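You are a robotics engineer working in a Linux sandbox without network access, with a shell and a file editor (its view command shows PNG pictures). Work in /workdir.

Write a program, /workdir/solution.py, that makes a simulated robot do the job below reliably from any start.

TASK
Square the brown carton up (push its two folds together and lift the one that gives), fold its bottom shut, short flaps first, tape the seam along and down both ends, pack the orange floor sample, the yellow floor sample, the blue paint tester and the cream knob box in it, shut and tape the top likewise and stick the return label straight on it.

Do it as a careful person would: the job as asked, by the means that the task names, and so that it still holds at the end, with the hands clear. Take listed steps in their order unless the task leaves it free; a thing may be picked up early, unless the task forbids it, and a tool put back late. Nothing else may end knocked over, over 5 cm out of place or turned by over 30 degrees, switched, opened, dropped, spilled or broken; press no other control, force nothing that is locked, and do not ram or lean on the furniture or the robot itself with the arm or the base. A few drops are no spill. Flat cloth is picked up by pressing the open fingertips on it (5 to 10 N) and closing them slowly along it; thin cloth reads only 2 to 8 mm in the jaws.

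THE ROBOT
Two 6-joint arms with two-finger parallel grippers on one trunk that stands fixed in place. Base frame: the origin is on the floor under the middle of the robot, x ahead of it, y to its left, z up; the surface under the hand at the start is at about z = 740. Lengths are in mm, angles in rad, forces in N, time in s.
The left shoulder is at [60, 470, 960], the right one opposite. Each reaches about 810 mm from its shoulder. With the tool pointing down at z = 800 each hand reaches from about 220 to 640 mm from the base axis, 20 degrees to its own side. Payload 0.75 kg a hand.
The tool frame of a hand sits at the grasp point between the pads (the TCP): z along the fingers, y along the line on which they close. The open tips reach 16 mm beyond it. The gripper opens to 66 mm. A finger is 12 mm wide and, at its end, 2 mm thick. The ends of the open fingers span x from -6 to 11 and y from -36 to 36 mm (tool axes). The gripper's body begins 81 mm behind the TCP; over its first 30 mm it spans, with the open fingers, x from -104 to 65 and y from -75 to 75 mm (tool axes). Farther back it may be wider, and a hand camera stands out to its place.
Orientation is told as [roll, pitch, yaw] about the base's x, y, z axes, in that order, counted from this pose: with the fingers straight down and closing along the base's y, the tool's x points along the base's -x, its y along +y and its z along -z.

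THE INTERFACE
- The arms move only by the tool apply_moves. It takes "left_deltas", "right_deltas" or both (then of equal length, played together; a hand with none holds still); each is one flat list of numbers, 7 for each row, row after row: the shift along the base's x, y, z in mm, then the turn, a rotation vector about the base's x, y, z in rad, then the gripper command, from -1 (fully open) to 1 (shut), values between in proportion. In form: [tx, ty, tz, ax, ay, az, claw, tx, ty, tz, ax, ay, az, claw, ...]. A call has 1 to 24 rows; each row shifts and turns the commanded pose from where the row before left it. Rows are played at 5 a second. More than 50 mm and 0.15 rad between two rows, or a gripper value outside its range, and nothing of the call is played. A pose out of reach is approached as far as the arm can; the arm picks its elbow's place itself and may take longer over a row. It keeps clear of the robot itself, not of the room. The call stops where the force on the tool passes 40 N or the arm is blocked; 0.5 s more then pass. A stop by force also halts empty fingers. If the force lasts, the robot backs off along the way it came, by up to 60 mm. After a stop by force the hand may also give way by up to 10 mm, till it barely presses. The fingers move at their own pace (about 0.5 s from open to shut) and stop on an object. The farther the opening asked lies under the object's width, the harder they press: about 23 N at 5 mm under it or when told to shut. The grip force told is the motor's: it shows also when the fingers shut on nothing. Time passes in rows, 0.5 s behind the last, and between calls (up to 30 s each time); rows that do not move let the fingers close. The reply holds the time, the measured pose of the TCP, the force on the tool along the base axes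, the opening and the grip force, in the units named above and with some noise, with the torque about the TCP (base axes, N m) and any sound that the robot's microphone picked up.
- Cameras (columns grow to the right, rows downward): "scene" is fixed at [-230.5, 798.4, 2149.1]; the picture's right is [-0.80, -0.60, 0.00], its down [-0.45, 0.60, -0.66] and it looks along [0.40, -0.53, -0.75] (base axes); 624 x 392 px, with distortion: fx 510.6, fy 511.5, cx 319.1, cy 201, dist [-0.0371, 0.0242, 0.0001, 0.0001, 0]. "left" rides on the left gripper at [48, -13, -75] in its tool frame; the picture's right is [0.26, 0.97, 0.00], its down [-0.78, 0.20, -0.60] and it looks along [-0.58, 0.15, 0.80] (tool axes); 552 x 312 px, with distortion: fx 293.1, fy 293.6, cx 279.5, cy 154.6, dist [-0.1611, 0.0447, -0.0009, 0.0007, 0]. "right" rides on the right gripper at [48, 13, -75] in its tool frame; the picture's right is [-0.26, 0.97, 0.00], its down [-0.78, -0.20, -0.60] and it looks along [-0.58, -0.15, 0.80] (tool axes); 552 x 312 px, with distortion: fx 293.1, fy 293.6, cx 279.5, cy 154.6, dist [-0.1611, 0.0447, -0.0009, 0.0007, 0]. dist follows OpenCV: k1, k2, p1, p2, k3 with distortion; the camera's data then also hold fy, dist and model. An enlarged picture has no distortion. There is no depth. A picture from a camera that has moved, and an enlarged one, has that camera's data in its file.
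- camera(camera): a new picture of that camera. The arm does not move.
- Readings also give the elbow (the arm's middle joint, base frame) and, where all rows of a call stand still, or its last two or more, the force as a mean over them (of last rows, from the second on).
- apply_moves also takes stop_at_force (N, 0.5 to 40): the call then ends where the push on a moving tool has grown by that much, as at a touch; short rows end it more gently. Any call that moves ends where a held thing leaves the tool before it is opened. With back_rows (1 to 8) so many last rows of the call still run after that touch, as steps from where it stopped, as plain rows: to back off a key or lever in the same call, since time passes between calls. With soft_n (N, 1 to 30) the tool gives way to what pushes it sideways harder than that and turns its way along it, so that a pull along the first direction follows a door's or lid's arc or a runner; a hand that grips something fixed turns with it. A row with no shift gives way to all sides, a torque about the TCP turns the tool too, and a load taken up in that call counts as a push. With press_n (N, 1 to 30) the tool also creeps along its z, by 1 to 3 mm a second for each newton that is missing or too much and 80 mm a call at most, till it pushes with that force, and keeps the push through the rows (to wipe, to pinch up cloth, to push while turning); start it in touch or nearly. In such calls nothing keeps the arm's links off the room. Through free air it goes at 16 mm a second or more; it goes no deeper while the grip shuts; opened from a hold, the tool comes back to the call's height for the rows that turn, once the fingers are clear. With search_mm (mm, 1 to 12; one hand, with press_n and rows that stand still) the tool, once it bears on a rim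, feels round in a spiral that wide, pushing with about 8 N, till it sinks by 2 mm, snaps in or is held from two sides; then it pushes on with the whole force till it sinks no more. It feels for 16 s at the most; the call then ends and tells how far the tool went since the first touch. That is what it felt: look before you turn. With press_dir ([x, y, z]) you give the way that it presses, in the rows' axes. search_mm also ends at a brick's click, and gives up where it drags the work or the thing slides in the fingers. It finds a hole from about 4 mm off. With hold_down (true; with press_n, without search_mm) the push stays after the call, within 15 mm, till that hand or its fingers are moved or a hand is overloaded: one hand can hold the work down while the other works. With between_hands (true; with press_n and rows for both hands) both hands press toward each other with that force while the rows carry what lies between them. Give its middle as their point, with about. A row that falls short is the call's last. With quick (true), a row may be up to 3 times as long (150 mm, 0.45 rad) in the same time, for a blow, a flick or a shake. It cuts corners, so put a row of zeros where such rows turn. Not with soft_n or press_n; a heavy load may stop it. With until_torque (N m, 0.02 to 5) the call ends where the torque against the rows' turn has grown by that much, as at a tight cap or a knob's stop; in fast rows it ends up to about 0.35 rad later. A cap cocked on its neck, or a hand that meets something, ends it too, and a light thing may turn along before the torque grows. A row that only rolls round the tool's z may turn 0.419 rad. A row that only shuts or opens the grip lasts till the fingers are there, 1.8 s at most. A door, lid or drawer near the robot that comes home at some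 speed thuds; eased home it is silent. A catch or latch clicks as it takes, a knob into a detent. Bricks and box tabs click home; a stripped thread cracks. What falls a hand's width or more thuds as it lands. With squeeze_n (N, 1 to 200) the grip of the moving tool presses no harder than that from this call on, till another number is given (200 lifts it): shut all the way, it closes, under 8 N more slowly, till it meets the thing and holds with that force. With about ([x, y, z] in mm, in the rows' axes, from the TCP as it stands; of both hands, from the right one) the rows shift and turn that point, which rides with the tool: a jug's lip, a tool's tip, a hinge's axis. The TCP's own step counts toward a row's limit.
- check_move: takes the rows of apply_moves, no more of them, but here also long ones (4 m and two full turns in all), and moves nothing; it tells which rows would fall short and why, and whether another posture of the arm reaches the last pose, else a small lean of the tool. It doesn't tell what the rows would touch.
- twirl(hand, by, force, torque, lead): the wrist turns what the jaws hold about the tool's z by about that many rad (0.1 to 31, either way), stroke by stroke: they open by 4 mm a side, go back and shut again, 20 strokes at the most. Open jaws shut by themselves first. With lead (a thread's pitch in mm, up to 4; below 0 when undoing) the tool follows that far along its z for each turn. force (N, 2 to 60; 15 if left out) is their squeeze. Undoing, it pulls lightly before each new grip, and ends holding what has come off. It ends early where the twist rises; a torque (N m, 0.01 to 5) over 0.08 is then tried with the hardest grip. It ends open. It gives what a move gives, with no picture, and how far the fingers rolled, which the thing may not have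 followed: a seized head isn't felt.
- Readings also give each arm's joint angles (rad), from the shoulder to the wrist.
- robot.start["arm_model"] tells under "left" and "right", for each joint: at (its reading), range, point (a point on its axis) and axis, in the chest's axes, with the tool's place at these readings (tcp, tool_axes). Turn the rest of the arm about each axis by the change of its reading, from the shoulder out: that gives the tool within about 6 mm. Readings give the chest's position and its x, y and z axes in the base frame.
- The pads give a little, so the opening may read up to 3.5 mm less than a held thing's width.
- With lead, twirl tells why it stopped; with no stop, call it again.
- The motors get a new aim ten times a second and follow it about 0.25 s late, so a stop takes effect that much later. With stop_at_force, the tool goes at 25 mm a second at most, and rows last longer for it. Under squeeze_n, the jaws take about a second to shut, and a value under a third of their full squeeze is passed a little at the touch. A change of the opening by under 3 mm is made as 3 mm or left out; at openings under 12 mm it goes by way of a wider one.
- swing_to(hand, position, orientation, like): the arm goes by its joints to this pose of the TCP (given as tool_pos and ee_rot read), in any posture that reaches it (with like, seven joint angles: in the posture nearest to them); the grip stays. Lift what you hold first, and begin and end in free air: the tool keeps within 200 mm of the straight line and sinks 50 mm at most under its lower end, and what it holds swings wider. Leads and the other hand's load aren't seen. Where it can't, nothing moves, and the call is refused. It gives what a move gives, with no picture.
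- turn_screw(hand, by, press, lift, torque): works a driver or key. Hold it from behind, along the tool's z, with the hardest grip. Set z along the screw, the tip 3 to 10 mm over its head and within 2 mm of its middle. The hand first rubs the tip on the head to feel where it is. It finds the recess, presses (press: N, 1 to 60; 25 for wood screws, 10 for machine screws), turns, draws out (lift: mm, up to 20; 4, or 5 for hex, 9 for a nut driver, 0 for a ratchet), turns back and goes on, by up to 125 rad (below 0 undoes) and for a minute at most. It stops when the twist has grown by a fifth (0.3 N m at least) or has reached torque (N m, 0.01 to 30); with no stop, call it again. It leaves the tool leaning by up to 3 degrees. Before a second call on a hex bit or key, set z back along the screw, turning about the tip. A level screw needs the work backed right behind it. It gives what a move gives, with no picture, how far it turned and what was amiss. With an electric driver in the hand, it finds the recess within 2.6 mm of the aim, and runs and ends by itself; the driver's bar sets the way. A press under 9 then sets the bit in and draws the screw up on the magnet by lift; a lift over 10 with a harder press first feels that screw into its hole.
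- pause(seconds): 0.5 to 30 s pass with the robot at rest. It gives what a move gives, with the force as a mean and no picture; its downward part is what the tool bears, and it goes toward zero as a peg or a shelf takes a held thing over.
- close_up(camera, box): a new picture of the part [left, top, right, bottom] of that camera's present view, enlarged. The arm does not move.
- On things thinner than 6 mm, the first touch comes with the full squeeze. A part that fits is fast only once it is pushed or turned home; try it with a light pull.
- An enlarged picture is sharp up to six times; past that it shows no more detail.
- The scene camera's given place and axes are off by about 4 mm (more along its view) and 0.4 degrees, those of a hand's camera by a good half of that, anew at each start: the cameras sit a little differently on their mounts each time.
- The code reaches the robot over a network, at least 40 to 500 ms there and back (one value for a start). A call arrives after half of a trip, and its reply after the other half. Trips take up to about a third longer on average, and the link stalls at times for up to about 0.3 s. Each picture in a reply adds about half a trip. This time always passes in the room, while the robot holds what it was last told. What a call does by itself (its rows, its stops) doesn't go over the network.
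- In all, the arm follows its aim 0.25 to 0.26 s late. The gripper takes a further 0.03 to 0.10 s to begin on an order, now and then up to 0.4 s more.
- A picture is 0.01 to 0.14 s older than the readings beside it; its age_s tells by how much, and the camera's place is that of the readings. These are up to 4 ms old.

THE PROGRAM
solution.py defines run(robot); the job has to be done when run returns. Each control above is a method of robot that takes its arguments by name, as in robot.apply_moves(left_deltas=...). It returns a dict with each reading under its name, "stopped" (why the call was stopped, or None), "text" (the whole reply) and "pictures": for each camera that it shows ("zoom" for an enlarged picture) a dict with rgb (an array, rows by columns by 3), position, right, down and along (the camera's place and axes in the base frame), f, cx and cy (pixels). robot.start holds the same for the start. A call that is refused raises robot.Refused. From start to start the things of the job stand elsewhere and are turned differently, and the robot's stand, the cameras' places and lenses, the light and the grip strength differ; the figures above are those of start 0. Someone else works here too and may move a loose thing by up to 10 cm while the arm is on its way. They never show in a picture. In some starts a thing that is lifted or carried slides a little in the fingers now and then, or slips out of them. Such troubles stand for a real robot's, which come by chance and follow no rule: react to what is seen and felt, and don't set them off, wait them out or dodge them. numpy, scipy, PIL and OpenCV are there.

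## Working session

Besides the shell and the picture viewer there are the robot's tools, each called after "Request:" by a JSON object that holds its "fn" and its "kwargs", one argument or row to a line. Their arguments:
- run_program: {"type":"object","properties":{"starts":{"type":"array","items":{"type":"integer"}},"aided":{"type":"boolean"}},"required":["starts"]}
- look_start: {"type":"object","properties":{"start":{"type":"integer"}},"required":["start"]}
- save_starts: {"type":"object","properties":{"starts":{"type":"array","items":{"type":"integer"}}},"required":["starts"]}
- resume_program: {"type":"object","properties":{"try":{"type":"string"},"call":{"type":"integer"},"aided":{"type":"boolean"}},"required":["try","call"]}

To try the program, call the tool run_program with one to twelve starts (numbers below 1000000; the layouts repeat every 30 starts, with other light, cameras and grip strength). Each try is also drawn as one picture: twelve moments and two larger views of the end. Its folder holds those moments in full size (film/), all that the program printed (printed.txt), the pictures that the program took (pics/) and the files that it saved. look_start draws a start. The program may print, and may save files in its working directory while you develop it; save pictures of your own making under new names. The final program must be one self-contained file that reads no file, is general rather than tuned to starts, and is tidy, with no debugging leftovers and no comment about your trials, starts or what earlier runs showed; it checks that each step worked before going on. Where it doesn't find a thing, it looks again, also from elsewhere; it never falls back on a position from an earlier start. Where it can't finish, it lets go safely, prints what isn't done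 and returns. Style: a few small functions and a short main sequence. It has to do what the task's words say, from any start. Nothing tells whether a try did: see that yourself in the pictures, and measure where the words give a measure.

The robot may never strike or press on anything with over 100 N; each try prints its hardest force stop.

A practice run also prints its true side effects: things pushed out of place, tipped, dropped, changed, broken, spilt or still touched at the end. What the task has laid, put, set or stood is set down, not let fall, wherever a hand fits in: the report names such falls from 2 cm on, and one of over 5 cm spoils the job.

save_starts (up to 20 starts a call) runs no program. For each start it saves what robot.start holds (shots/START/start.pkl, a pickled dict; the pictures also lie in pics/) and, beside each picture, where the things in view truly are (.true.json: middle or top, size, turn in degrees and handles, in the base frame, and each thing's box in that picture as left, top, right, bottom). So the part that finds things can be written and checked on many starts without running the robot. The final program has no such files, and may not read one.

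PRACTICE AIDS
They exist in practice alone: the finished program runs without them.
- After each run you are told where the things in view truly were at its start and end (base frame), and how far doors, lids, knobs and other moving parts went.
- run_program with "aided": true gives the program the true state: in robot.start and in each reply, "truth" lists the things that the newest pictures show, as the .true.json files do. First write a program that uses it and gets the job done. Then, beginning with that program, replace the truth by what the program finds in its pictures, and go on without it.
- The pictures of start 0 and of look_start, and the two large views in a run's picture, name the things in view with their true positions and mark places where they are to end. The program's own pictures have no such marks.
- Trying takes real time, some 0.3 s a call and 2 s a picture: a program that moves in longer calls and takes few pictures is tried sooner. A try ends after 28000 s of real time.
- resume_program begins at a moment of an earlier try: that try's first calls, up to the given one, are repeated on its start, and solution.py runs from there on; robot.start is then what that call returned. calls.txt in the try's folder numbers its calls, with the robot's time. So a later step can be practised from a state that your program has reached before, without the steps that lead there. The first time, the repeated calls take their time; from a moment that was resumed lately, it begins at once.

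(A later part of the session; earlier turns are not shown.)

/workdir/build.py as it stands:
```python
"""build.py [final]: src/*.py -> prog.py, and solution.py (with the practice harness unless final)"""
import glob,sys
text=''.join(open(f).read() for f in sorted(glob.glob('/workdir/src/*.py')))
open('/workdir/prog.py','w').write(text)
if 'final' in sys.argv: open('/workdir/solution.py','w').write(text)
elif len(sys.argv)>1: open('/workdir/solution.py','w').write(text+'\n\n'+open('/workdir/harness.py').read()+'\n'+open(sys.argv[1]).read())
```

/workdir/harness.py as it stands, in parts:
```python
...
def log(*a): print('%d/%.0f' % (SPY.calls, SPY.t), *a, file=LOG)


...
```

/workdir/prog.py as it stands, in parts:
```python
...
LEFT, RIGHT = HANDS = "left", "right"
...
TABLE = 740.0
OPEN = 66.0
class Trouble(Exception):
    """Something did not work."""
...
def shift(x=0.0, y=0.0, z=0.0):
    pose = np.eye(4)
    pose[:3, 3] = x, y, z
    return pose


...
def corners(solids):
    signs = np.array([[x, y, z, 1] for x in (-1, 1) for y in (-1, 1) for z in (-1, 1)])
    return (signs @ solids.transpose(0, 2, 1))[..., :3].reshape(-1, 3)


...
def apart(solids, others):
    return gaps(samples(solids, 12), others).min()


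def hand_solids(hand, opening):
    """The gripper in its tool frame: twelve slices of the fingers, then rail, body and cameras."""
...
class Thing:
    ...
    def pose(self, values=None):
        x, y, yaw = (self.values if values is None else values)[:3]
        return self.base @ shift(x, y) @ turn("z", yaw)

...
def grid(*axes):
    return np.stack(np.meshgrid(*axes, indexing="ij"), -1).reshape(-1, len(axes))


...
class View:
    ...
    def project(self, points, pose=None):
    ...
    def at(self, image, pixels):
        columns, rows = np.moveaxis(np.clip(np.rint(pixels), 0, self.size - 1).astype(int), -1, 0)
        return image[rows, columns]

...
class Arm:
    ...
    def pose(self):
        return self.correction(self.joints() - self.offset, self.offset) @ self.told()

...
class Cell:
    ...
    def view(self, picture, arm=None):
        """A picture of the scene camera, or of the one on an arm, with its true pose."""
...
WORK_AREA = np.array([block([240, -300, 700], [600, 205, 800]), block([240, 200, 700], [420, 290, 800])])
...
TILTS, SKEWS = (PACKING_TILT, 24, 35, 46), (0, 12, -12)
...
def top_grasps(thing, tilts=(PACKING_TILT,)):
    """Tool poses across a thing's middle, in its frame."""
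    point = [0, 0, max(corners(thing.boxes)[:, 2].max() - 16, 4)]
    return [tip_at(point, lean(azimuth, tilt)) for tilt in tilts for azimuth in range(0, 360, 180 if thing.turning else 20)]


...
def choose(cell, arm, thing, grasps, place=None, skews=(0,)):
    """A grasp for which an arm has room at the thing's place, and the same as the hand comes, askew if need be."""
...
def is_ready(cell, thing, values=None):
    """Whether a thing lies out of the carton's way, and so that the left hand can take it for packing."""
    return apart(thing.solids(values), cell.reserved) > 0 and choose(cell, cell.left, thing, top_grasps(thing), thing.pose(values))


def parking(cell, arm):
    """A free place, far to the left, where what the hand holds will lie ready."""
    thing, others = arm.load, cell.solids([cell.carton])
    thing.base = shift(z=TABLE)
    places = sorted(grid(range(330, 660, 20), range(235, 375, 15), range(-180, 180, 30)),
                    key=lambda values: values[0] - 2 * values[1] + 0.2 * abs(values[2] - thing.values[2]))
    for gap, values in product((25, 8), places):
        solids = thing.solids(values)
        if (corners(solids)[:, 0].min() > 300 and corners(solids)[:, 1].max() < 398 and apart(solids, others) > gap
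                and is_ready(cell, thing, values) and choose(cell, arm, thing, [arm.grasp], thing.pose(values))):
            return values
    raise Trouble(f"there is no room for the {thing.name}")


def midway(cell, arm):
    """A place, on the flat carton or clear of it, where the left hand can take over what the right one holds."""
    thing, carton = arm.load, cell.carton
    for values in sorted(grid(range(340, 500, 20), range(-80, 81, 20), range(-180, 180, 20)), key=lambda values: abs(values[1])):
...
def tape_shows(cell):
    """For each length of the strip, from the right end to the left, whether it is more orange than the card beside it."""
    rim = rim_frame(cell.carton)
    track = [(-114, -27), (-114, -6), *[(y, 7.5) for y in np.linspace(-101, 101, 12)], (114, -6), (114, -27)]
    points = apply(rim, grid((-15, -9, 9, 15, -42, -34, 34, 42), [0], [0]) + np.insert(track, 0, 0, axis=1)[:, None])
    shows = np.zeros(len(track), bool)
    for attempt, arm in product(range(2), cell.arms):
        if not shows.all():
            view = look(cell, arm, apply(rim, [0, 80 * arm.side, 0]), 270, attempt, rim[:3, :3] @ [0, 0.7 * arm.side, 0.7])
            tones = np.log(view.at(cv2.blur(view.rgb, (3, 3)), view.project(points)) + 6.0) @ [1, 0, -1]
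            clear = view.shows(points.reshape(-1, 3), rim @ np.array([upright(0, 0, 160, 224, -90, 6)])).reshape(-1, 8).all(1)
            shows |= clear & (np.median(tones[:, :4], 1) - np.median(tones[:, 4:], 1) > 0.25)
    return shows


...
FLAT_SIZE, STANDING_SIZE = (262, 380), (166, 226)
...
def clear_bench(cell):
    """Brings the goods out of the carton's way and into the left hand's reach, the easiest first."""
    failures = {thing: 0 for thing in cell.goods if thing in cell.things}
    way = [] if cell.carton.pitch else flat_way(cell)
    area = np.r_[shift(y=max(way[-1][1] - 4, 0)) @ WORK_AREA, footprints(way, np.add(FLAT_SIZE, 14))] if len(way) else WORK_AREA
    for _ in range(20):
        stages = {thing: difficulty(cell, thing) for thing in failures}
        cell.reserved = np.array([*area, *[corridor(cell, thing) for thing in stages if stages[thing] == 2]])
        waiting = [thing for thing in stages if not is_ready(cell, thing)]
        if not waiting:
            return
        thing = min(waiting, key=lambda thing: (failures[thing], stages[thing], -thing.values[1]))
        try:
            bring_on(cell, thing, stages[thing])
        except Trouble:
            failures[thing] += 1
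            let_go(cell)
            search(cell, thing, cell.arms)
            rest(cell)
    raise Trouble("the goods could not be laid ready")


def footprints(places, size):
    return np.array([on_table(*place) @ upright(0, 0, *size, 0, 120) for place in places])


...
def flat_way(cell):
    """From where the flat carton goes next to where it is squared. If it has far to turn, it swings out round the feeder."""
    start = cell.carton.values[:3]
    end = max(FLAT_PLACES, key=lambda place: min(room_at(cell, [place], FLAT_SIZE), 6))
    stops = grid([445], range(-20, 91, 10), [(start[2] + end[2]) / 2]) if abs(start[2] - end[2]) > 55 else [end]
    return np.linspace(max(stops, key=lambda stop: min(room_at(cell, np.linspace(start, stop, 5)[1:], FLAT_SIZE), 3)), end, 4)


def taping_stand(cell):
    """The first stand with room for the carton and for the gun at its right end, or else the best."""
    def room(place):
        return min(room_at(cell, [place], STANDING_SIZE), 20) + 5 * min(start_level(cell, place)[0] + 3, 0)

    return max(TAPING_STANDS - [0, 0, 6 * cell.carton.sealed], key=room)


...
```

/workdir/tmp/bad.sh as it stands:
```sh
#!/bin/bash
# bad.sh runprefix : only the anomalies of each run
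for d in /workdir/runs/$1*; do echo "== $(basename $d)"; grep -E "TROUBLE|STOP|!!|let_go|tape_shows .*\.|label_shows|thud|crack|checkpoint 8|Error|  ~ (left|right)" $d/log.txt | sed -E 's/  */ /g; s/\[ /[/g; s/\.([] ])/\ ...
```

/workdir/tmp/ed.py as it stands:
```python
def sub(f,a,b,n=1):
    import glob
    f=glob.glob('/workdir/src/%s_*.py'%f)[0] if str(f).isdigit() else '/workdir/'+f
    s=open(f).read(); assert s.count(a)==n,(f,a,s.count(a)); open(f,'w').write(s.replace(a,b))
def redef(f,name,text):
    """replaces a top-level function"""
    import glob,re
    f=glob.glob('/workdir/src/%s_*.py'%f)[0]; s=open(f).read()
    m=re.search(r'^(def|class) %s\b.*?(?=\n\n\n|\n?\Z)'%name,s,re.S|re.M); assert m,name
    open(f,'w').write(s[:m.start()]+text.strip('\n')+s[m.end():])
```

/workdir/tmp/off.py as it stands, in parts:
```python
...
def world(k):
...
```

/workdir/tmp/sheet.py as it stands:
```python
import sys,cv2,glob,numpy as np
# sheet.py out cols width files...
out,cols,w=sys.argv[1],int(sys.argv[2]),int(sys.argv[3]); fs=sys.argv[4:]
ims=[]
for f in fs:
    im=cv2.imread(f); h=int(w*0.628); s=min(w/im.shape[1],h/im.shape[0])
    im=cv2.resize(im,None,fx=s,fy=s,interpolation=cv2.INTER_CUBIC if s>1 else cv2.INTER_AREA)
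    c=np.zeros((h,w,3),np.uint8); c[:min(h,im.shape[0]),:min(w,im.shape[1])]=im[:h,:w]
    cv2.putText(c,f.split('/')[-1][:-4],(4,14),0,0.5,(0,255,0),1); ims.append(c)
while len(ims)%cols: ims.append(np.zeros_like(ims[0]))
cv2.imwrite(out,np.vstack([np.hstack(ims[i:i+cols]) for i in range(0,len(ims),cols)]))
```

```bash
cd /workdir; tmp/bad.sh 110; cut -c1-200 runs/110_start27/log.txt | grep -v is_there | head -60; cut -c1-220 runs/110_start57/log.txt | grep -v is_there | sed -n 8,140p
```

```text
== 110_start27
133/317 pick_up TROUBLE the orange sample cannot be reached
140/331 let_go
147/346 pick_up TROUBLE the orange sample cannot be reached
154/358 let_go
161/373 pick_up TROUBLE the orange sample cannot be reached
168/386 let_go
175/400 pick_up TROUBLE the orange sample cannot be reached
182/413 let_go
189/428 pick_up TROUBLE the orange sample cannot be reached
196/440 let_go
203/455 pick_up TROUBLE the orange sample cannot be reached
210/468 let_go
217/482 pick_up TROUBLE the orange sample cannot be reached
224/495 let_go
== 110_start57
374/904 tape_shows ..##############
476/1143 tape_shows .###############
580/1390 tape_shows .###############
686/1640 tape_shows .###############
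789/1887 tape_shows .###############
789/1887 STOP in shut and tape the bottom Trouble(shut and tape: it did not take) 
799/1912 let_go
52/152 search label [ 544. -206.    2.] miss [3. 8. 0.]
52/152 search tape gun [ 569. -354.    8.] miss [2. 6. 1.]
52/152 search orange sample [325. 260.   0.] miss [ 0.  4. -1.]
52/152 search yellow sample [621. 262. -70.] miss [-2.  8.  0.]
52/152 search knob box [538. 237.  86.] miss [-1.  6. -1.]
52/152 search paint tester [449. 266.   0.] miss [-1.  6.  0.]
52/152 survey [[0.5, 0.1, 0.2, 0.4, 0.3, 0.3], [0.4, 0.2, 0.2, 0.3, -2.0, -1.3]] [473.   4.  89.] [3. 6. 0.] [2. 6. 1.] [-1.  2.  1.] [-2.  5. -0.] [-1.  4.  0.] [-1.  3.  0.]
53/175 == checkpoint 1 after find the things 
64/190 pick_up paint tester l err[-0.  1. -4.] w53 r err[ 2. -0.  7.] w66
70/201 release [ 1. -0.  2.]
71/203 set_down [330 370   0]
88/231 pick_up yellow sample l err[ -3.  -0. -11.] w48 r err[ 2. -0.  7.] w66
93/243 release [ 2. -1.  1.]
94/244 set_down [450 370   0]
109/271 pick_up orange sample l err[-1.  1. -3.] w50 r err[ 2. -1.  8.] w66
113/280 release [ 2. -2.  1.]
114/282 set_down [590 370   0]
125/300 pick_up knob box l err[-1. -1. -8.] w44 r err[ 2. -1.  8.] w66
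130/312 release [ 0.  2. -1.]
131/314 set_down [570 295   0]
133/317 pick_up TROUBLE the orange sample cannot be reached
140/331 let_go
142/334 search orange sample [589. 369.  -1.] miss [-3.  6. -1.]
147/346 pick_up TROUBLE the orange sample cannot be reached
154/358 let_go
156/362 search orange sample [588. 369.  -1.] miss [-4.  6. -1.]
161/373 pick_up TROUBLE the orange sample cannot be reached
168/386 let_go
170/389 search orange sample [588. 369.  -1.] miss [-4.  6. -1.]
175/400 pick_up TROUBLE the orange sample cannot be reached
182/413 let_go
184/416 search orange sample [588. 369.  -1.] miss [-4.  6. -1.]
189/428 pick_up TROUBLE the orange sample cannot be reached
196/440 let_go
198/444 search orange sample [588. 369.  -1.] miss [-4.  6. -1.]
203/455 pick_up TROUBLE the orange sample cannot be reached
210/468 let_go
212/471 search orange sample [588. 369.  -1.] miss [-4.  6. -1.]
217/482 pick_up TROUBLE the orange sample cannot be reached
224/495 let_go
226/498 search orange sample [588. 369.  -1.] miss [-4.  6. -1.]
231/509 pick_up TROUBLE the orange sample cannot be reached
238/522 let_go
240/525 search orange sample [589. 369.  -1.] miss [-3.  6. -1.]
245/537 pick_up TROUBLE the orange sample cannot be reached
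252/549 let_go
254/553 search orange sample [588. 369.  -1.] miss [-4.  6. -1.]
259/564 pick_up TROUBLE the orange sample cannot be reached
266/577 let_go
268/580 search orange sample [589. 369.  -1.] miss [-3.  6. -1.]
273/592 pick_up TROUBLE the orange sample cannot be reached
280/604 let_go
282/607 search orange sample [588. 369.  -1.] miss [-4.  6. -1.]
287/619 pick_up TROUBLE the orange sample cannot be reached
294/632 let_go
296/635 search orange sample [589. 369.  -1.] miss [-3.  6. -1.]
301/646 pick_up TROUBLE the orange sample cannot be reached
308/659 let_go
310/662 search orange sample [588. 369.  -1.] miss [-4.  6. -1.]
315/674 pick_up TROUBLE the orange sample cannot be reached
51/160 == checkpoint 1 after find the things 
61/174 pick_up paint tester l err[ 1. -0. -5.] w53 r err[4. 0. 9.] w66
65/183 release [-0. -1. -0.]
66/185 set_down [330 370   0]
81/214 pick_up yellow sample l err[ 1.  0. -7.] w48 r err[ 4.  0. 10.] w66
88/232 release [4. 2. 3.]
89/234 set_down [530 370   0]
101/256 pick_up orange sample l err[-1. -1. -0.] w50 r err[ 4.  0. 10.] w66
106/268 release [ 3. -0.  2.]
107/270 set_down [630 310  30]
118/289 pick_up knob box l err[-1. -0. -9.] w44 r err[ 4.  0. 10.] w66
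122/302 release [0. 0. 1.]
123/304 set_down [410 370   0]
124/305 == checkpoint 2 after lay the goods ready 
128/312 watch_carton fit 0.98 [473.   5.  90.   2.   0.   0.   0.   0.] | [391.   2. 742.] -1.0/0 lw:2
137/335 slide   l err[0. 2. 2.] w0 r err[-2. -1. -7.] w0 | [389. 133. 742.] -44.0/0 lw:2
141/344 watch_carton fit 0.95 [447.  82.  47.   2.   0.   0.   0.   0.] | [389. 133. 742.] -44.0/0 lw:2
150/364 slide   l err[ 0.  0. -3.] w0 r err[-1. -0. -3.] w0 | [451. 114. 742.] -85.0/0 lw:2
154/372 watch_carton fit 0.98 [459.  39.   6.   2.   0.   0.   0.   0.] | [451. 114. 742.] -85.0/0 lw:2
172/411 raise_flap   l err[-2.  2. -6.] w66 r err[ -4.  -3. -25.] w24 | [471. 115. 742.] -89.0/0 bbf:-28 btf:-1 fbf:1 ftf:1 ltf:-1 lw:2
176/422 watch_carton fit 0.85 [476.  39.   3.   2.   0.   0. -24.   0.] | [471. 115. 742.] -89.0/0 bbf:-28 btf:-1 fbf:1 ftf:1 ltf:-1 lw:2
197/487 lift_wall   l err[-3. -6. 10.] w0 r err[ 4.  6. -4.] w50 | [467. 106. 742.] -90.0/0 bbf:-28 btf:-1 ltf:-1 lw:93 rtf:1
206/524 watch_carton fit 0.96 [467. 114.   0.  93.   0.   0. -28.   0.] | [467. 106. 742.] -90.0/0 bbf:-28 btf:-1 ltf:-1 lw:93 rtf:1
207/527 == checkpoint 3 after square the carton 
222/568 stand_up   l err[ 2. -3. -7.] w44 r err[-0.  5. -2.] w44 | [312. -52. 871.] -91.0/90 bbf:-28 btf:-1 ltf:-1 lw:91 rtf:1
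226/577 watch_carton fit 0.97 [397. -48.  -1.  91.   1.  -1. -28.   0.] | [312. -52. 871.] -91.0/90 bbf:-28 ltf:-1 lw:91 rtf:1
227/582 == checkpoint 4 after stand it up 
235/604 fold_short_flaps   l err[ 2. -0.  1.] w66 r err[ 1.  0. -2.] w66 | [310. -50. 871.] -91.0/90 bbf:-28 ftf:2 lbf:96 ltf:-1 lw:90 rbf:96 rtf:1
239/612 watch_carton fit 0.92 [396. -48.  -1.  91.   1.  97. -28.  97.] | [310. -50. 871.] -91.0/90 bbf:-28 ftf:2 lbf:96 ltf:-1 lw:90 rbf:96 rtf:1
240/616 == checkpoint 5 after fold the short bottom flaps 
261/661 fold_long_flaps   l err[-1.  2. -1.] w65 r err[-0. -1. -6.] w28 | [ 327. -140.  871.] -45.0/90 bbf:91 btf:2 fbf:91 ftf:1 lbf:96 ltf:-1 lw:90 rbf:96 rtf:1
265/669 watch_carton fit 0.82 [387. -78.  45.  91.  90.  97.  90.  97.] | [ 327. -139.  871.] -45.0/90 bbf:91 btf:2 fbf:91 lbf:96 ltf:-1 lw:90 rbf:96 rtf:1
277/693 pick_up tape gun l err[-1.  2. -1.] w65 r err[-1. -1. -3.] w22
282/697 measure_gun droop 22 grip 33.5 21.6 true 20
287/709 measure_gun droop 21 grip 33.9 21.6 true 21
295/719 measure_gun droop 26 grip 32.4 21.6 true 25
303/730 measure_gun droop 44 grip 32.4 21.6 true 43
311/740 measure_gun droop 43 grip 32.4 21.6 true 42
319/750 measure_gun droop 34 grip 32.4 21.6 true 33
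323/760   roll [-125.  -23.] read [  -2. -134.  -31.]  [  6. -16.  -7.] w21.6 rip
324/761   roll [-125.   -6.] read [  -4. -132.  -20.]  [ 1. -9. -9.] w21.9 rip
325/763   roll [-125.   11.] read [  -4. -131.   -3.]  [  1.  -8. -10.] w21.9 rip
326/767   roll [-124.   28.] read [   1. -122.   25.]  [ 6. -5. -4.] w21.9
327/772   roll [-102.   31.] read [ -0. -93.  27.]  [ 7. -3. -3.] w21.9
328/774   roll [-102.   19.] read [ -2. -99.  23.]  [ 4. -3. 10.] w21.6 rip
329/779   roll [15. 19.] read [-0. 13. 25.]  [-3. -2. 11.] w21.6 rip, rip, rip, rip
332/789   roll [85. 19.] read [ 0. 79. 26.]  [-3. -3. 10.] w21.6 rip, rip
335/795   roll [106.  19.] read [-1. 94. 24.]  [-4. -4.  8.] w21.9
336/798   roll [124.  19.] read [ -3. 112.  21.]  [-4. -6.  2.] w21.9 rip
337/803   roll [141.   3.] read [ -1. 139.   3.]  [-4. -5. -3.] w21.6
338/804   roll [141.   0.] read [ -0. 138.  -0.]  [ 2. -0. -2.] w21.6
339/806   roll [133.  -2.] read [ -1. 132. -11.]  [ 8. 16. -6.] w21.6 rip
340/808   roll [130. -25.] read [ -2. 132. -25.]  [ 1.  7. -2.] w21.6
341/809   roll [126. -25.] read [ -2. 130. -30.]  [ 6. 15. -5.] w21.9 rip
342/810   roll [123. -27.] read [ -2. 129. -35.]  [ 7. 15. -7.] w21.9
343/810 end_tape   l err[1. 3. 3.] w0 r err[ -8.   3. -10.] w22 | [ 326. -141.  871.] -45.0/90 bbf:91 btf:2 fbf:91 lbf:98 lw:90 rbf:99 rtf:1
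345/819   ~ heard: snap ['draw_off:1625', 'play:654']
345/819   roll [185.  50.] read [ -2. 182.  40.]  [ 7.  6. -1.] w21.9 snap
354/849 release [-3. -0. -1.]
356/851 put_gun_back   l err[-5. -1.  9.] w0 r err[-1.  2. -3.] w48 | [ 327. -139.  871.] -45.0/90 bbf:91 btf:2 fbf:91 lbf:97 lw:90 rbf:99
362/869 watch_carton fit 0.86 [387. -78.  45.  91.  90.  97.  90.  97.] | [ 327. -139.  871.] -45.0/90 bbf:91 btf:2 fbf:91 lbf:97 lw:90 rbf:99
374/904 tape_shows ..##############
384/922 watch_carton fit 0.76 [387. -79.  45.  91.  90.  97.  90.  97.] | [ 326. -141.  871.] -45.0/90 bbf:91 fbf:91 ftf:2 lbf:97 lw:90 rbf:99
394/944 pick_up tape gun l err[-2.  5. -1.] w66 r err[-1. -2. -5.] w22
399/948 measure_gun droop 22 grip 32.6 21.6 true 20
404/960 measure_gun droop 23 grip 32.9 21.6 true 21
412/970 measure_gun droop 28 grip 32.2 21.6 true 27
420/980 measure_gun droop 39 grip 32.1 21.6 true 39
424/990   roll [-125.  -23.] read [  -0. -131.  -28.]  [  2. -11.  -6.] w21.6 rip
425/991   roll [-125.   -6.] read [  -1. -130.  -15.]  [ 2. -8. -9.] w21.9
426/993   roll [-125.    7.] read [  -2. -130.   -2.]  [ 2. -9. -9.] w21.9 rip
427/997   roll [-124.   28.] read [   2. -122.   22.]  [ 3. -4. -6.] w21.9
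428/1002   roll [-102.   34.] read [  1. -95.  31.]  [ 7. -4. -3.] w21.9
429/1004   roll [-102.   19.] read [  -2. -103.   20.]  [ 4. -3.  8.] w21.6 rip
430/1010   roll [15. 19.] read [-3. 13. 21.]  [-4. -1.  5.] w21.6 rip, rip, rip
433/1019   roll [85. 19.] read [ 1. 84. 22.]  [-3. -3.  7.] w21.6 rip, rip, rip
436/1025   roll [106.  19.] read [ 1. 99. 21.]  [-4. -5.  5.] w21.6 rip
437/1028   roll [124.  19.] read [ -9. 131.   5.]  [-4. -3. -5.] w21.6
438/1033   roll [141.   3.] read [  2. 138.   5.]  [-5. -8. -4.] w21.6
439/1034   roll [141.   0.] read [  2. 137.   2.]  [-3. -3. -3.] w21.6
440/1035   roll [133.  -2.] read [  3. 127.  -7.]  [10. 16. -5.] w21.6 rip
441/1037   roll [130. -25.] read [  3. 126. -30.]  [ 5. 10. -4.] w21.6 rip
442/1038   roll [127. -31.] read [  2. 126. -38.]  [ 8. 15. -6.] w21.9
443/1038 end_tape   l err[3. 3. 3.] w0 r err[  0.   2. -11.] w22 | [ 327. -141.  871.] -45.0/90 bbf:91 btf:1 fbf:91 ftf:2 lbf:97 lw:90 rbf:99
445/1047   ~ heard: snap ['draw_off:1625', 'play:654']
445/1047   roll [185.  50.] read [  2. 180.  41.]  [10.  5. -1.] w21.9 snap
454/1077 release [-4.  0.  1.]
456/1078 put_gun_back   l err[-3.  1.  5.] w0 r err[-1. -0. -2.] w48 | [ 330. -139.  871.] -44.0/90 bbf:91 btf:2 fbf:91 lbf:97 lw:90 rbf:99
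462/1096 watch_carton fit 0.85 [389. -77.  46.  91.  90.  97.  90.  97.] | [ 330. -139.  871.] -44.0/90 bbf:91 btf:2 fbf:91 lbf:97 lw:90 rbf:99
476/1143 tape_shows .###############
485/1167 watch_carton fit 0.80 [390. -78.  45.  91.  90.  97.  90.  97.] | [ 329. -140.  871.] -44.0/90 bbf:91 btf:1 fbf:91 ftf:1 lbf:97 lw:90 rbf:99
497/1190 pick_up tape gun l err[-2.  6. -1.] w66 r err[ 0.  1. -2.] w22
502/1195 measure_gun droop 23 grip 32.6 21.6 true 21
507/1206 measure_gun droop 22 grip 32.9 21.6 true 21
515/1216 measure_gun droop 29 grip 32.4 21.6 true 28
523/1226 measure_gun droop 38 grip 32.3 21.6 true 38
528/1236   roll [-125.  -23.] read [  -1. -129.  -29.]  [  4. -11.  -6.] w21.6 rip
529/1238   roll [-125.   -6.] read [  -3. -128.  -18.]  [  3. -10.  -9.] w21.6
530/1240   roll [-125.    7.] read [  -3. -127.   -4.]  [  1.  -9. -10.] w21.9 rip
531/1244   roll [-124.   28.] read [   1. -121.   27.]  [ 6. -5. -5.] w21.9 rip
532/1249   roll [-102.   29.] read [  1. -94.  29.]  [ 8. -4. -3.] w21.6
533/1251   roll [-102.   19.] read [ -4. -99.  20.]  [ 5. -3.  7.] w21.6
534/1256   roll [15. 19.] read [-4. 14. 21.]  [-6. -1.  3.] w21.6 rip, rip, rip
537/1266   roll [85. 19.] read [-1. 84. 22.]  [-4. -2.  6.] w21.6 rip, rip
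540/1272   roll [106.  19.] read [ -2. 100.  21.]  [-4. -4.  5.] w21.6 rip
541/1275   roll [124.  19.] read [ -9. 130.   4.]  [-6. -5. -7.] w21.6
542/1280   roll [141.   3.] read [  0. 139.   5.]  [-7. -9. -5.] w21.6
543/1281   roll [141.   0.] read [  0. 139.   2.]  [-3. -4. -4.] w21.6
544/1283   roll [133.  -2.] read [  1. 130.  -5.]  [10. 15. -7.] w21.6 rip
545/1285   roll [130. -25.] read [ -0. 129. -31.]  [ 5. 12. -4.] w21.6 rip
546/1286   roll [127. -31.] read [ -2. 127. -36.]  [ 8. 16. -5.] w21.9
547/1286 end_tape   l err[0. 6. 3.] w0 r err[ -4.   1. -10.] w22 | [ 330. -139.  871.] -44.0/90 bbf:91 btf:1 fbf:91 ftf:1 lbf:97 lw:90 rbf:99
549/1295   ~ heard: snap ['draw_off:1625', 'play:654']
549/1295   roll [185.  50.] read [ -1. 180.  42.]  [ 8.  5. -2.] w21.9 snap
558/1324 release [-3.  1. -0.]
560/1326 put_gun_back   l err[-1.  2.  4.] w0 r err[-2.  5. -3.] w48 | [ 332. -139.  871.] -44.0/90 bbf:91 btf:2 fbf:91 lbf:97 lw:90 rbf:99
566/1344 watch_carton fit 0.85 [391. -76.  47.  91.  90.  97.  90.  97.] | [ 332. -139.  871.] -44.0/90 bbf:91 btf:2 fbf:91 lbf:97 lw:90 rbf:99
580/1390 tape_shows .###############
591/1417 watch_carton fit 0.81 [391. -78.  46.  91.  90.  97.  90.  97.] | [ 332. -139.  871.] -44.0/90 bbf:91 btf:2 fbf:91 lbf:97 lw:90 rbf:99
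603/1440 pick_up tape gun l err[-2.  7. -1.] w66 r err[ 0. -1. -3.] w22
608/1444 measure_gun droop 21 grip 32.9 21.6 true 19
613/1456 measure_gun droop 22 grip 33.0 21.6 true 20
621/1465 measure_gun droop 28 grip 31.8 21.6 true 27
629/1476 measure_gun droop 38 grip 32.6 21.6 true 37
634/1487   roll [-125.  -23.] read [   0. -128.  -29.]  [  7. -15.  -7.] w21.6 rip
635/1488   roll [-125.   -6.] read [  -2. -127.  -17.]  [  2.  -9. -10.] w21.6
636/1490   roll [-125.    6.] read [  -1. -127.   -4.]  [ 2. -9. -9.] w21.6 rip
637/1494   roll [-124.   28.] read [   1. -121.   24.]  [ 5. -5. -5.] w21.6 rip
638/1498   roll [-102.   32.] read [  1. -94.  30.]  [ 6. -2. -4.] w21.6
639/1501   roll [-102.   19.] read [ -3. -99.  18.]  [ 4. -4.  7.] w21.6
640/1506   roll [15. 19.] read [-5. 18. 19.]  [-4. -1.  1.] w21.6 rip, rip, rip, rip
643/1516   roll [85. 19.] read [-2. 85. 20.]  [-3. -2.  5.] w21.6 rip, rip
646/1522   roll [106.  19.] read [ -1. 105.  20.]  [-3. -3.  5.] w21.6 rip
```

View /workdir/runs/110_start57/film.png

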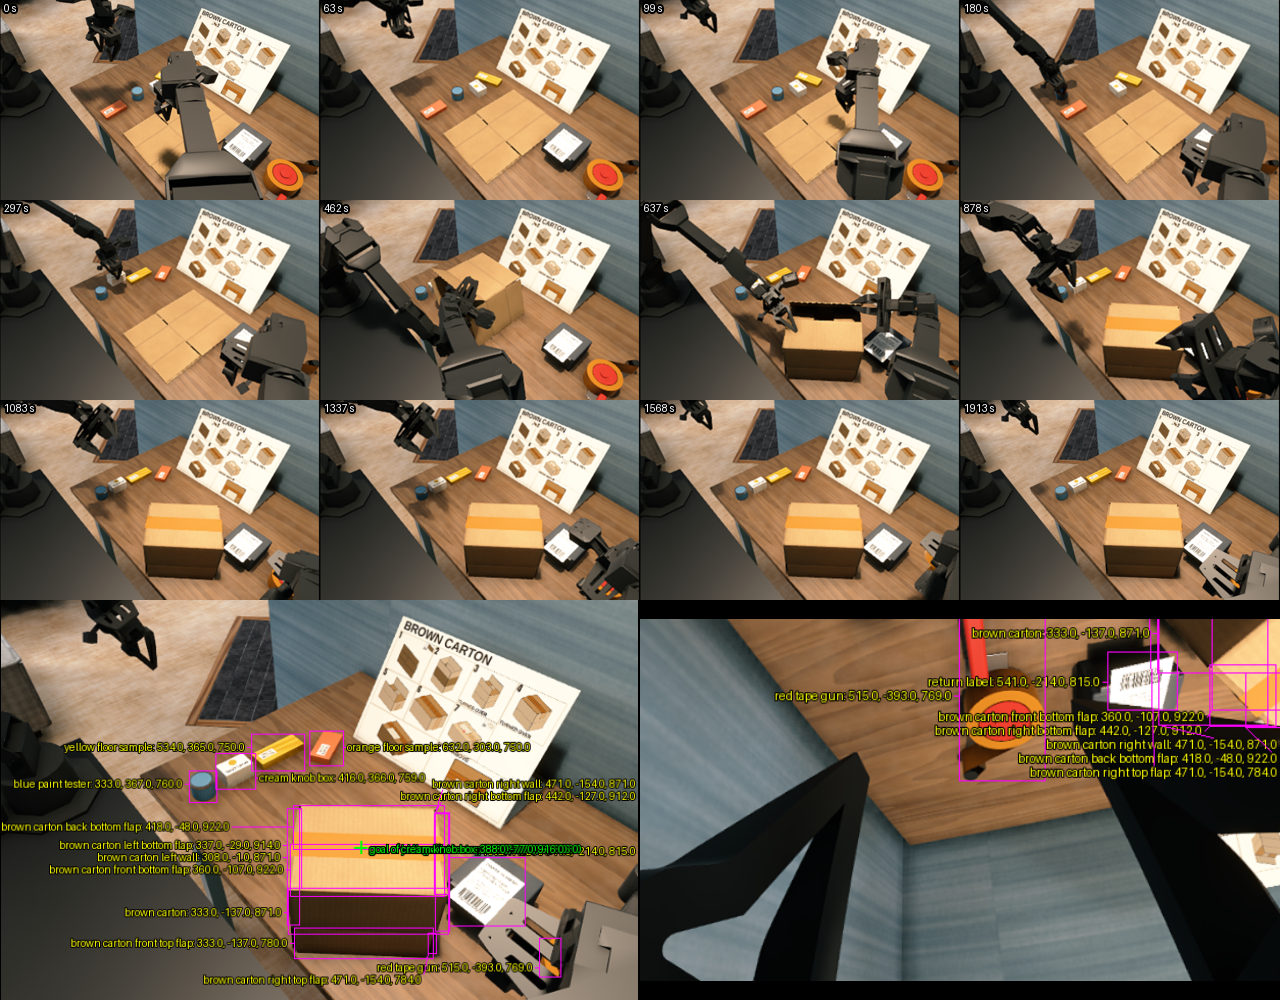

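```bash
cd /workdir && grep -n -i "camera\|close_up" runs/110_start57/calls.txt | awk -F: '$1>355 && $1<380' | cut -c1-100; ls runs/110_start57/pics | grep -E "^(36[3-9]|37[0-5]|46[3-9]|47[0-7])" | tr '\n' ' '; ls runs/110_start57/*.png | head -30 | tr '\n' ' '; grep -n "tape_shows" harness.py
```

```text
356:356 851.3 s close_up
358:358 856.0 s camera
362:362 869.0 s camera
365:365 878.1 s camera
369:369 890.7 s camera
371:371 894.0 s camera
374:374 904.0 s camera
364_zoom.json 364_zoom.png 365_left.json 365_left.png 366_right.json 366_right.png 463_right.json 463_right.png 470_zoom.json 470_zoom.png 471_left.json 471_left.png 472_right.json 472_right.png runs/110_start57/film.png 99:traced('tape_shows', lambda r, cell, *a: (''.join('.#'[int(x)] for x in r),))
```

```bash
cd /workdir && ls runs/110_start57/pics | tr '\n' ' ' | cut -c1-3000; sed -n 1,75p harness.py
```

```text
000_left.json 000_left.png 000_right.json 000_right.png 000_scene.json 000_scene.png 004_zoom.json 004_zoom.png 005_zoom.json 005_zoom.png 009_left.json 009_left.png 014_left.json 014_left.png 016_left.json 016_left.png 019_left.json 019_left.png 023_left.json 023_left.png 026_left.json 026_left.png 028_left.json 028_left.png 037_right.json 037_right.png 040_right.json 040_right.png 043_right.json 043_right.png 046_right.json 046_right.png 049_right.json 049_right.png 053_right.json 053_right.png 056_right.json 056_right.png 062_left.json 062_left.png 064_left.json 064_left.png 067_right.json 067_right.png 069_right.json 069_right.png 073_left.json 073_left.png 075_left.json 075_left.png 090_left.json 090_left.png 093_left.json 093_left.png 095_left.json 095_left.png 097_left.json 097_left.png 118_left.json 118_left.png 121_left.json 121_left.png 137_left.json 137_left.png 140_left.json 140_left.png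 156_left.json 156_left.png 158_right.json 158_right.png 169_zoom.json 169_zoom.png 171_left.json 171_left.png 173_right.json 173_right.png 183_zoom.json 183_zoom.png 185_left.json 185_left.png 188_right.json 188_right.png 207_zoom.json 207_zoom.png 210_left.json 210_left.png 212_right.json 212_right.png 236_zoom.json 236_zoom.png 238_left.json 238_left.png 246_right.json 246_right.png 263_zoom.json 263_zoom.png 266_left.json 266_left.png 268_right.json 268_right.png 278_zoom.json 278_zoom.png 280_left.json 280_left.png 282_right.json 282_right.png 305_zoom.json 305_zoom.png 306_left.json 306_left.png 309_right.json 309_right.png 312_right.json 312_right.png 315_right.json 315_right.png 325_zoom.json 325_zoom.png 326_left.json 326_left.png 327_right.json 327_right.png 331_zoom.json 331_zoom.png 332_left.json 332_left.png 333_right.json 333_right.png 339_zoom.json 339_zoom.png 340_left.json 340_left.png 341_right.json 341_right.png 347_zoom.json 347_zoom.png 348_left.json 348_left.png 349_right.json 349_right.png 355_zoom.json 355_zoom.png 356_left.json 356_left.png 357_right.json 357_right.png 364_zoom.json 364_zoom.png 365_left.json 365_left.png 366_right.json 366_right.png 391_zoom.json 391_zoom.png 405_zoom.json 405_zoom.png 407_left.json 407_left.png 411_right.json 411_right.png 415_left.json 415_left.png 419_right.json 419_right.png 421_left.json 421_left.png 424_right.json 424_right.png 431_left.json 431_left.png 434_right.json 434_right.png 437_right.json 437_right.png 440_right.json 440_right.png 448_zoom.json 448_zoom.png 449_left.json 449_left.png 450_right.json 450_right.png 453_zoom.json 453_zoom.png 454_left.json 454_left.png 455_right.json 455_right.png 461_zoom.json 461_zoom.png 462_left.json 462_left.png 463_right.json 463_right.png 470_zoom.json 470_zoom.png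 471_left.json 471_left.png 472_right.json 472_right.png 496_zoom.json 496_zoom.png 509_zoom.json 509_zoom.png 512_left.json 512_left.png 516_right.json 516_right.png 519_left.json 519_left.png 523_right.json 523_right.png 525_left.json 525_left.png 531_right.json 531_right.png 537_
# ================================================================ practice harness (not part of the final program)
import pickle, os, glob, sys, time, traceback
np.set_printoptions(precision=0, suppress=True, linewidth=200)
NAMES = {'label': 'return label', 'tape gun': 'red tape gun', 'orange sample': 'orange floor sample', 'yellow sample': 'yellow floor sample',
         'knob box': 'cream knob box', 'paint tester': 'blue paint tester'}
LOG = open('log.txt', 'w', buffering=1)
SPY = CELL = None
def log(*a): print('%d/%.0f' % (SPY.calls, SPY.t), *a, file=LOG)


class Spy:
    def __init__(s, robot):
        s.robot, s.start, s.T, s.calls, s.t = robot, robot.start, {}, 0, robot.start.get('time_s', 0)
        s.Refused = robot.Refused; s.note(robot.start)

    def note(s, r):
        s.now = {t['name']: t for t in r.get('truth', [])}; s.T.update(s.now); s.t = r.get('time_s', s.t); return r

    def __getattr__(s, name):
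        def call(**k):
            s.calls += 1; r = s.note(getattr(s.robot, name)(**k))
            if r.get('stopped'): log('!!', r['stopped'][:150], where())
            for line in r.get('text', '').split('\n'):
                if 'heard' in line and 'rip' not in line or 'out of reach' in line: log('  ~', line[:150], where())
            return r
        return call


def where():
    return [f'{f.name}:{f.lineno}' for f in traceback.extract_stack() if f.filename == __file__ and f.lineno < FIRST_LINE and f.name not in ('move', 'go', 'until', 'run')][-2:]
FIRST_LINE = open(__file__).read().split('# =========')[0].count('\n')


def state():
    c = SPY.T.get('brown carton', {})
    return '%s %s/%s ' % (np.array(c.get('centre', [])), c.get('yaw'), c.get('tilt')) + ' '.join(
        '%s:%.0f' % (''.join(w[0] for w in n[13:].split()), t['now']) for n, t in sorted(SPY.T.items()) if 'now' in t and abs(t['now']) > 0.9 and 'back wall' not in n and 'right wall' not in n)


def true_values(th):
    t = SPY.T.get(NAMES[th.name])
    if not t: return np.zeros(3)
    P = on_table(*t['centre'][:2], t['yaw'] + 90 * (th.name == 'label')) @ (shift(38, 10) if 'gun' in th.name else np.eye(4))
    return np.r_[P[:2, 3], yaw_of(P)]


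def miss(th):
    e = th.values[:3] - true_values(th); e[2] = (e[2] + 90) % 180 - 90 if th.turning else 0
    return e


def true_droop():
    g = SPY.T.get('red tape gun')
    if not g: return ''
    d = np.array(g['centre']) - g['handles'][0]; d = CELL.right.pose()[:3, :3].T @ d; return 'true %.0f' % np.degrees(np.arctan2(d[2], d[0]))


def hands():
    return ' '.join('%s err%s w%.0f' % (a.hand[0], (a.pose() - a.goal)[:3, 3], a.width()) for a in CELL.arms)


def traced(name, tell):
    f = globals()[name]
    def g(*a, **k):
        try: r = f(*a, **k)
        except Trouble as e: log(name, 'TROUBLE', e); raise
        log(name, *tell(r, *a)); return r
    g.__name__ = name; globals()[name] = g


def shot(tag, *cams):
    """extra pictures, kept with their calibrated poses"""
    c = CELL.carton; box = corners(np.array([c.pose() @ upright(0, 0, 330, 440, 0, 300)]))
    views = [CELL.scene_view(box) if cam == 'scene' else CELL.hand_view(getattr(CELL, cam)) for cam in cams]
    for cam, v in zip(cams, views): cv2.imwrite('%03d_%s_%s.jpg' % (SPY.calls, tag, cam), v.rgb[:, :, ::-1])
```

```bash
cd /workdir/runs/110_start57/pics && python3 /workdir/tmp/sheet.py /workdir/tmp/s.png 3 552 415_left.png 419_right.png 421_left.png 424_right.png 523_right.png 531_right.png
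```

```text
(no output)
```

View /workdir/tmp/s.png

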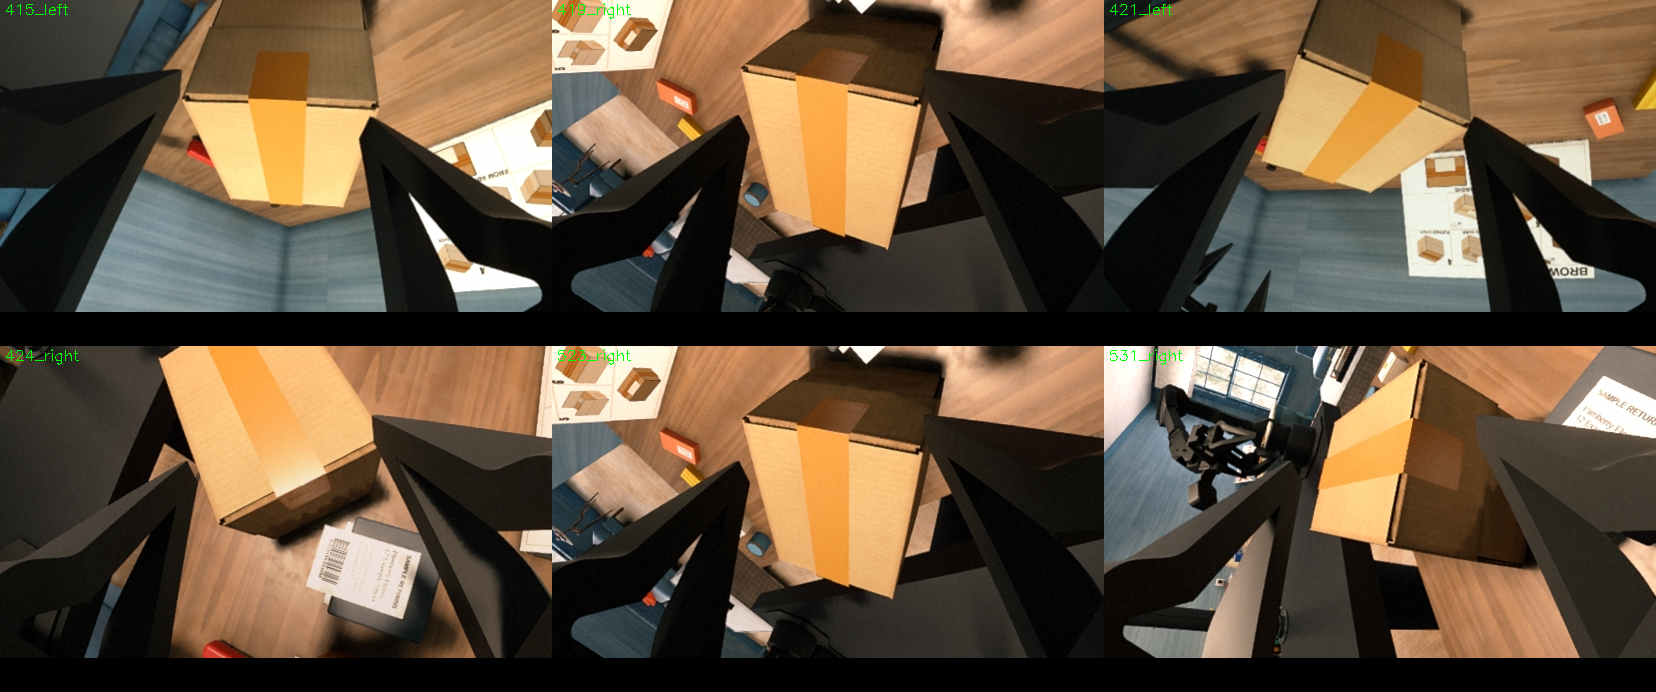

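```bash
cd /workdir/tmp && cat > r3.py <<'EOF'
from ed import *
sub(8,'''    """For each length of the strip, from the right end to the left, whether it is more orange than the card beside it."""''',
'''    """For each length of the strip, from the right end to the left, whether it is more orange or shinier than the card beside it."""''')
sub(8,'''            tones = np.log(view.at(cv2.blur(view.rgb, (3, 3)), view.project(points)) + 6.0) @ [1, 0, -1]
''','''            tones = np.log(view.at(cv2.blur(view.rgb, (3, 3)), view.project(points)) + 6.0) @ [[1, 1], [0, 0], [-1, 0]]
''')
sub(8,'''(np.median(tones[:, :4], 1) - np.median(tones[:, 4:], 1) > 0.25)''','''((np.median(tones[:, :4], 1) - np.median(tones[:, 4:], 1)).max(1) > 0.25)''')
redef(7,'parking','''
def parking(cell, arm):
    """A free place, far to the left, where what the hand holds will lie ready and leaves the fingers room at the others."""
    thing, others = arm.load, cell.solids([cell.carton])
    thing.base = shift(z=TABLE)
    choices = {other: is_ready(cell, other) for other in cell.goods if other in cell.things and other is not thing}
    hands = [solid for other in choices if choices[other] for solid in other.pose() @ choices[other][1] @ hand_solids(LEFT, OPEN)]
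    places = sorted(grid(range(330, 660, 20), range(235, 375, 15), range(-180, 180, 30)),
                    key=lambda values: values[0] - 2 * values[1] + 0.2 * abs(values[2] - thing.values[2]))
    for gap, values in product((25, 8), places):
        solids = thing.solids(values)
        if (corners(solids)[:, 0].min() > 300 and corners(solids)[:, 1].max() < 398 and apart(solids, others) > gap
                and apart(solids, np.array([*others, *hands])) > 8
                and is_ready(cell, thing, values) and choose(cell, arm, thing, [arm.grasp], thing.pose(values))):
            return values
    raise Trouble(f"there is no room for the {thing.name}")
''')
sub(9,'''    failures = {thing: 0 for thing in cell.goods if thing in cell.things}
    way = [] if cell.carton.pitch else flat_way(cell)
    area = np.r_[shift(y=max(way[-1][1] - 4, 0)) @ WORK_AREA, footprints(way, np.add(FLAT_SIZE, 14))] if len(way) else WORK_AREA
''','''    failures, area = {thing: 0 for thing in cell.goods if thing in cell.things}, work_area(cell)
''')
sub(9,'''def taping_stand(cell):''','''def work_area(cell):
    """The room that the carton and the hands still need."""
    if cell.carton.pitch:
        return WORK_AREA
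    way = flat_way(cell)
    return np.r_[shift(y=max(way[-1, 1] - 4, 0)) @ WORK_AREA, footprints(way, np.add(FLAT_SIZE, 14))]


def taping_stand(cell):''')
EOF
python3 r3.py; cd ..; python3 build.py; cd tmp; cat > t28.py <<'EOF'
from off import *
import time
rng=np.random.default_rng(int(sys.argv[2]))
def fake(cell,thing,stage):
    arm=cell.left
    ch=choose(cell,arm,thing,top_grasps(thing,TILTS),skews=SKEWS)
    if ch is None:
        thing.values=np.array([420,0,rng.uniform(-90,90)]); return
    arm.load,arm.grasp=thing,ch[0]
    try: v=parking(cell,arm)
    finally: arm.load=None
    thing.values=v+rng.normal(0,1.5,3); out.append((thing.name[:3],*map(int,v)))
prog.bring_on=fake
def lg(cell): raise SystemError(sys.exc_info()[1])
prog.let_go=lg
for k in eval(sys.argv[1]):
    r,cell=world(k); out=[]; t=time.time()
    if k==27: cell.gun.values[:]=569,-354,8
    for g in cell.goods: g.values=g.values+rng.normal(0,3,3)+[0,4,0]
    try: clear_bench(cell); s='ok'
    except (Trouble,SystemError) as e: s=str(e)
    print(k,s,out,round(time.time()-t),flush=True)
EOF
(timeout 100 python3 t28.py "[27]*8" 1 > o1.txt 2>&1 & timeout 100 python3 t28.py "range(30)" 2 > o2.txt 2>&1 & wait); cat o1.txt o2.txt
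python3 - <<'EOF'
import cv2,numpy as np
for f,pts in (('419_right',[(270,68),(300,68),(235,55),(340,75)]),('523_right',[(270,68),(300,68),(235,55),(340,75)]),('531_right',[(335,100),(335,125),(335,60),(330,165)]),('424_right',[(290,150),(315,140),(250,170),(350,125)])):
    im=cv2.blur(cv2.imread('/workdir/runs/110_start57/pics/%s.png'%f)[:,:,::-1],(3,3)); c=np.array([im[y,x] for x,y in pts]); t=np.log(c+6.)@[[1,1],[0,0],[-1,0]]
    print(f,c.tolist(),(t[:2].mean(0)-t[2:].mean(0)).round(2))
EOF
```

```text
27 ok [('pai', 330, 370, 90), ('ora', 450, 370, 0), ('yel', 590, 370, -180), ('kno', 570, 280, 0)] 3
27 ok [('pai', 330, 370, 90), ('ora', 450, 370, 0), ('kno', 650, 370, 0)] 4
27 ok [('pai', 330, 370, 90), ('ora', 450, 370, 0), ('kno', 570, 370, 0)] 1
27 ok [('pai', 330, 370, 90), ('ora', 450, 370, 0), ('kno', 570, 370, 0)] 1
27 ok [('pai', 330, 370, 90), ('ora', 450, 370, 0), ('kno', 570, 370, 0)] 1
27 ok [('pai', 330, 370, 90), ('ora', 450, 370, 0), ('yel', 590, 370, -180), ('kno', 570, 280, 0)] 3
27 ok [('pai', 330, 370, 90), ('ora', 450, 370, 0), ('yel', 590, 370, -180), ('kno', 570, 280, -30)] 3
27 ok [('pai', 330, 370, 90), ('ora', 450, 370, 0), ('kno', 570, 370, 0)] 1
0 ok [('kno', 330, 355, 90), ('ora', 430, 370, 0), ('yel', 570, 370, 0), ('pai', 450, 280, 0)] 1
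1 ok [('kno', 350, 370, 0), ('yel', 490, 370, 0), ('ora', 450, 265, 90), ('pai', 610, 370, 0)] 2
2 the goods could not be laid ready [('ora', 370, 370, 0), ('kno', 470, 355, -90)] 2
3 ok [('yel', 370, 370, 0), ('ora', 510, 370, 0), ('pai', 450, 280, -90), ('kno', 610, 355, -90)] 2
4 ok [('kno', 350, 370, -180), ('ora', 630, 370, 0), ('pai', 450, 265, -90)] 2
5 ok [('ora', 370, 370, 0), ('kno', 590, 370, 0)] 1
6 ok [('pai', 330, 370, 90), ('ora', 430, 370, 0), ('yel', 570, 370, 0), ('kno', 490, 295, 0)] 1
7 ok [('ora', 370, 340, 150), ('yel', 510, 370, 0), ('kno', 470, 280, -30)] 1
8 ok [('ora', 370, 370, -180), ('yel', 510, 370, 0), ('pai', 450, 280, 0), ('kno', 630, 355, 90)] 2
9 ok [('yel', 610, 370, 0), ('pai', 330, 370, -90), ('ora', 550, 265, -120)] 2
10 ok [('kno', 330, 355, -90), ('yel', 450, 370, 0), ('ora', 590, 370, 0), ('pai', 450, 280, 90)] 2
11 ok [('yel', 370, 370, 0), ('ora', 510, 370, 0), ('pai', 450, 280, 0), ('kno', 610, 355, 90)] 2
12 ok [('yel', 550, 340, -150), ('ora', 370, 340, -30), ('kno', 450, 250, 90)] 2
13 the goods could not be laid ready [('yel', 370, 370, 0), ('kno', 490, 370, -180), ('pai', 590, 370, 0)] 2
14 ok [('ora', 370, 370, 0), ('pai', 530, 370, -90), ('kno', 610, 355, 90)] 4
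15 ok [('ora', 370, 370, 0), ('yel', 470, 325, -90), ('kno', 530, 265, -120), ('kno', 530, 265, -120)] 9
16 ok [('ora', 370, 370, 0), ('yel', 610, 370, 0), ('kno', 450, 280, -90)] 2
17 ok [('ora', 370, 370, 0), ('kno', 570, 370, 0), ('pai', 570, 280, 90)] 2
18 ok [('yel', 370, 370, 0), ('ora', 510, 370, 0), ('pai', 450, 280, -180), ('kno', 610, 355, 90)] 2
19 ok [('yel', 370, 370, 0), ('ora', 490, 340, 60), ('pai', 650, 370, 0)] 1
20 ok [('ora', 590, 370, 0), ('yel', 370, 370, 0)] 1
21 ok [('ora', 530, 370, 0), ('kno', 330, 355, 90)] 0
22 ok [('ora', 370, 370, 0), ('yel', 510, 370, 0), ('kno', 450, 280, 90), ('pai', 630, 370, 0)] 2
23 ok [('kno', 470, 370, 0), ('pai', 570, 370, 90), ('yel', 490, 280, 0)] 2
24 ok [('ora', 370, 370, 0), ('kno', 630, 355, 150)] 1
25 ok [('ora', 370, 370, 0), ('kno', 650, 280, 150)] 2
26 ok [('yel', 470, 370, 0), ('kno', 590, 370, -180), ('ora', 510, 295, 0)] 2
27 ok [('pai', 330, 370, 90), ('ora', 450, 370, 0), ('kno', 570, 370, 0)] 1
28 ok [('ora', 370, 370, 0), ('yel', 510, 370, 0), ('pai', 450, 280, 0)] 2
29 ok [('kno', 350, 370, 0), ('ora', 570, 250, -30)] 2
419_right [[106, 61, 25], [122, 82, 51], [79, 54, 27], [72, 49, 23]] [0.08 0.39]
523_right [[103, 58, 21], [118, 78, 47], [78, 53, 24], [73, 49, 23]] [0.11 0.36]
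531_right [[111, 66, 32], [118, 75, 43], [88, 60, 29], [83, 53, 23]] [-0.03  0.28]
424_right [[118, 72, 39], [129, 87, 56], [71, 46, 22], [67, 45, 21]] [-0.11  0.55]
```

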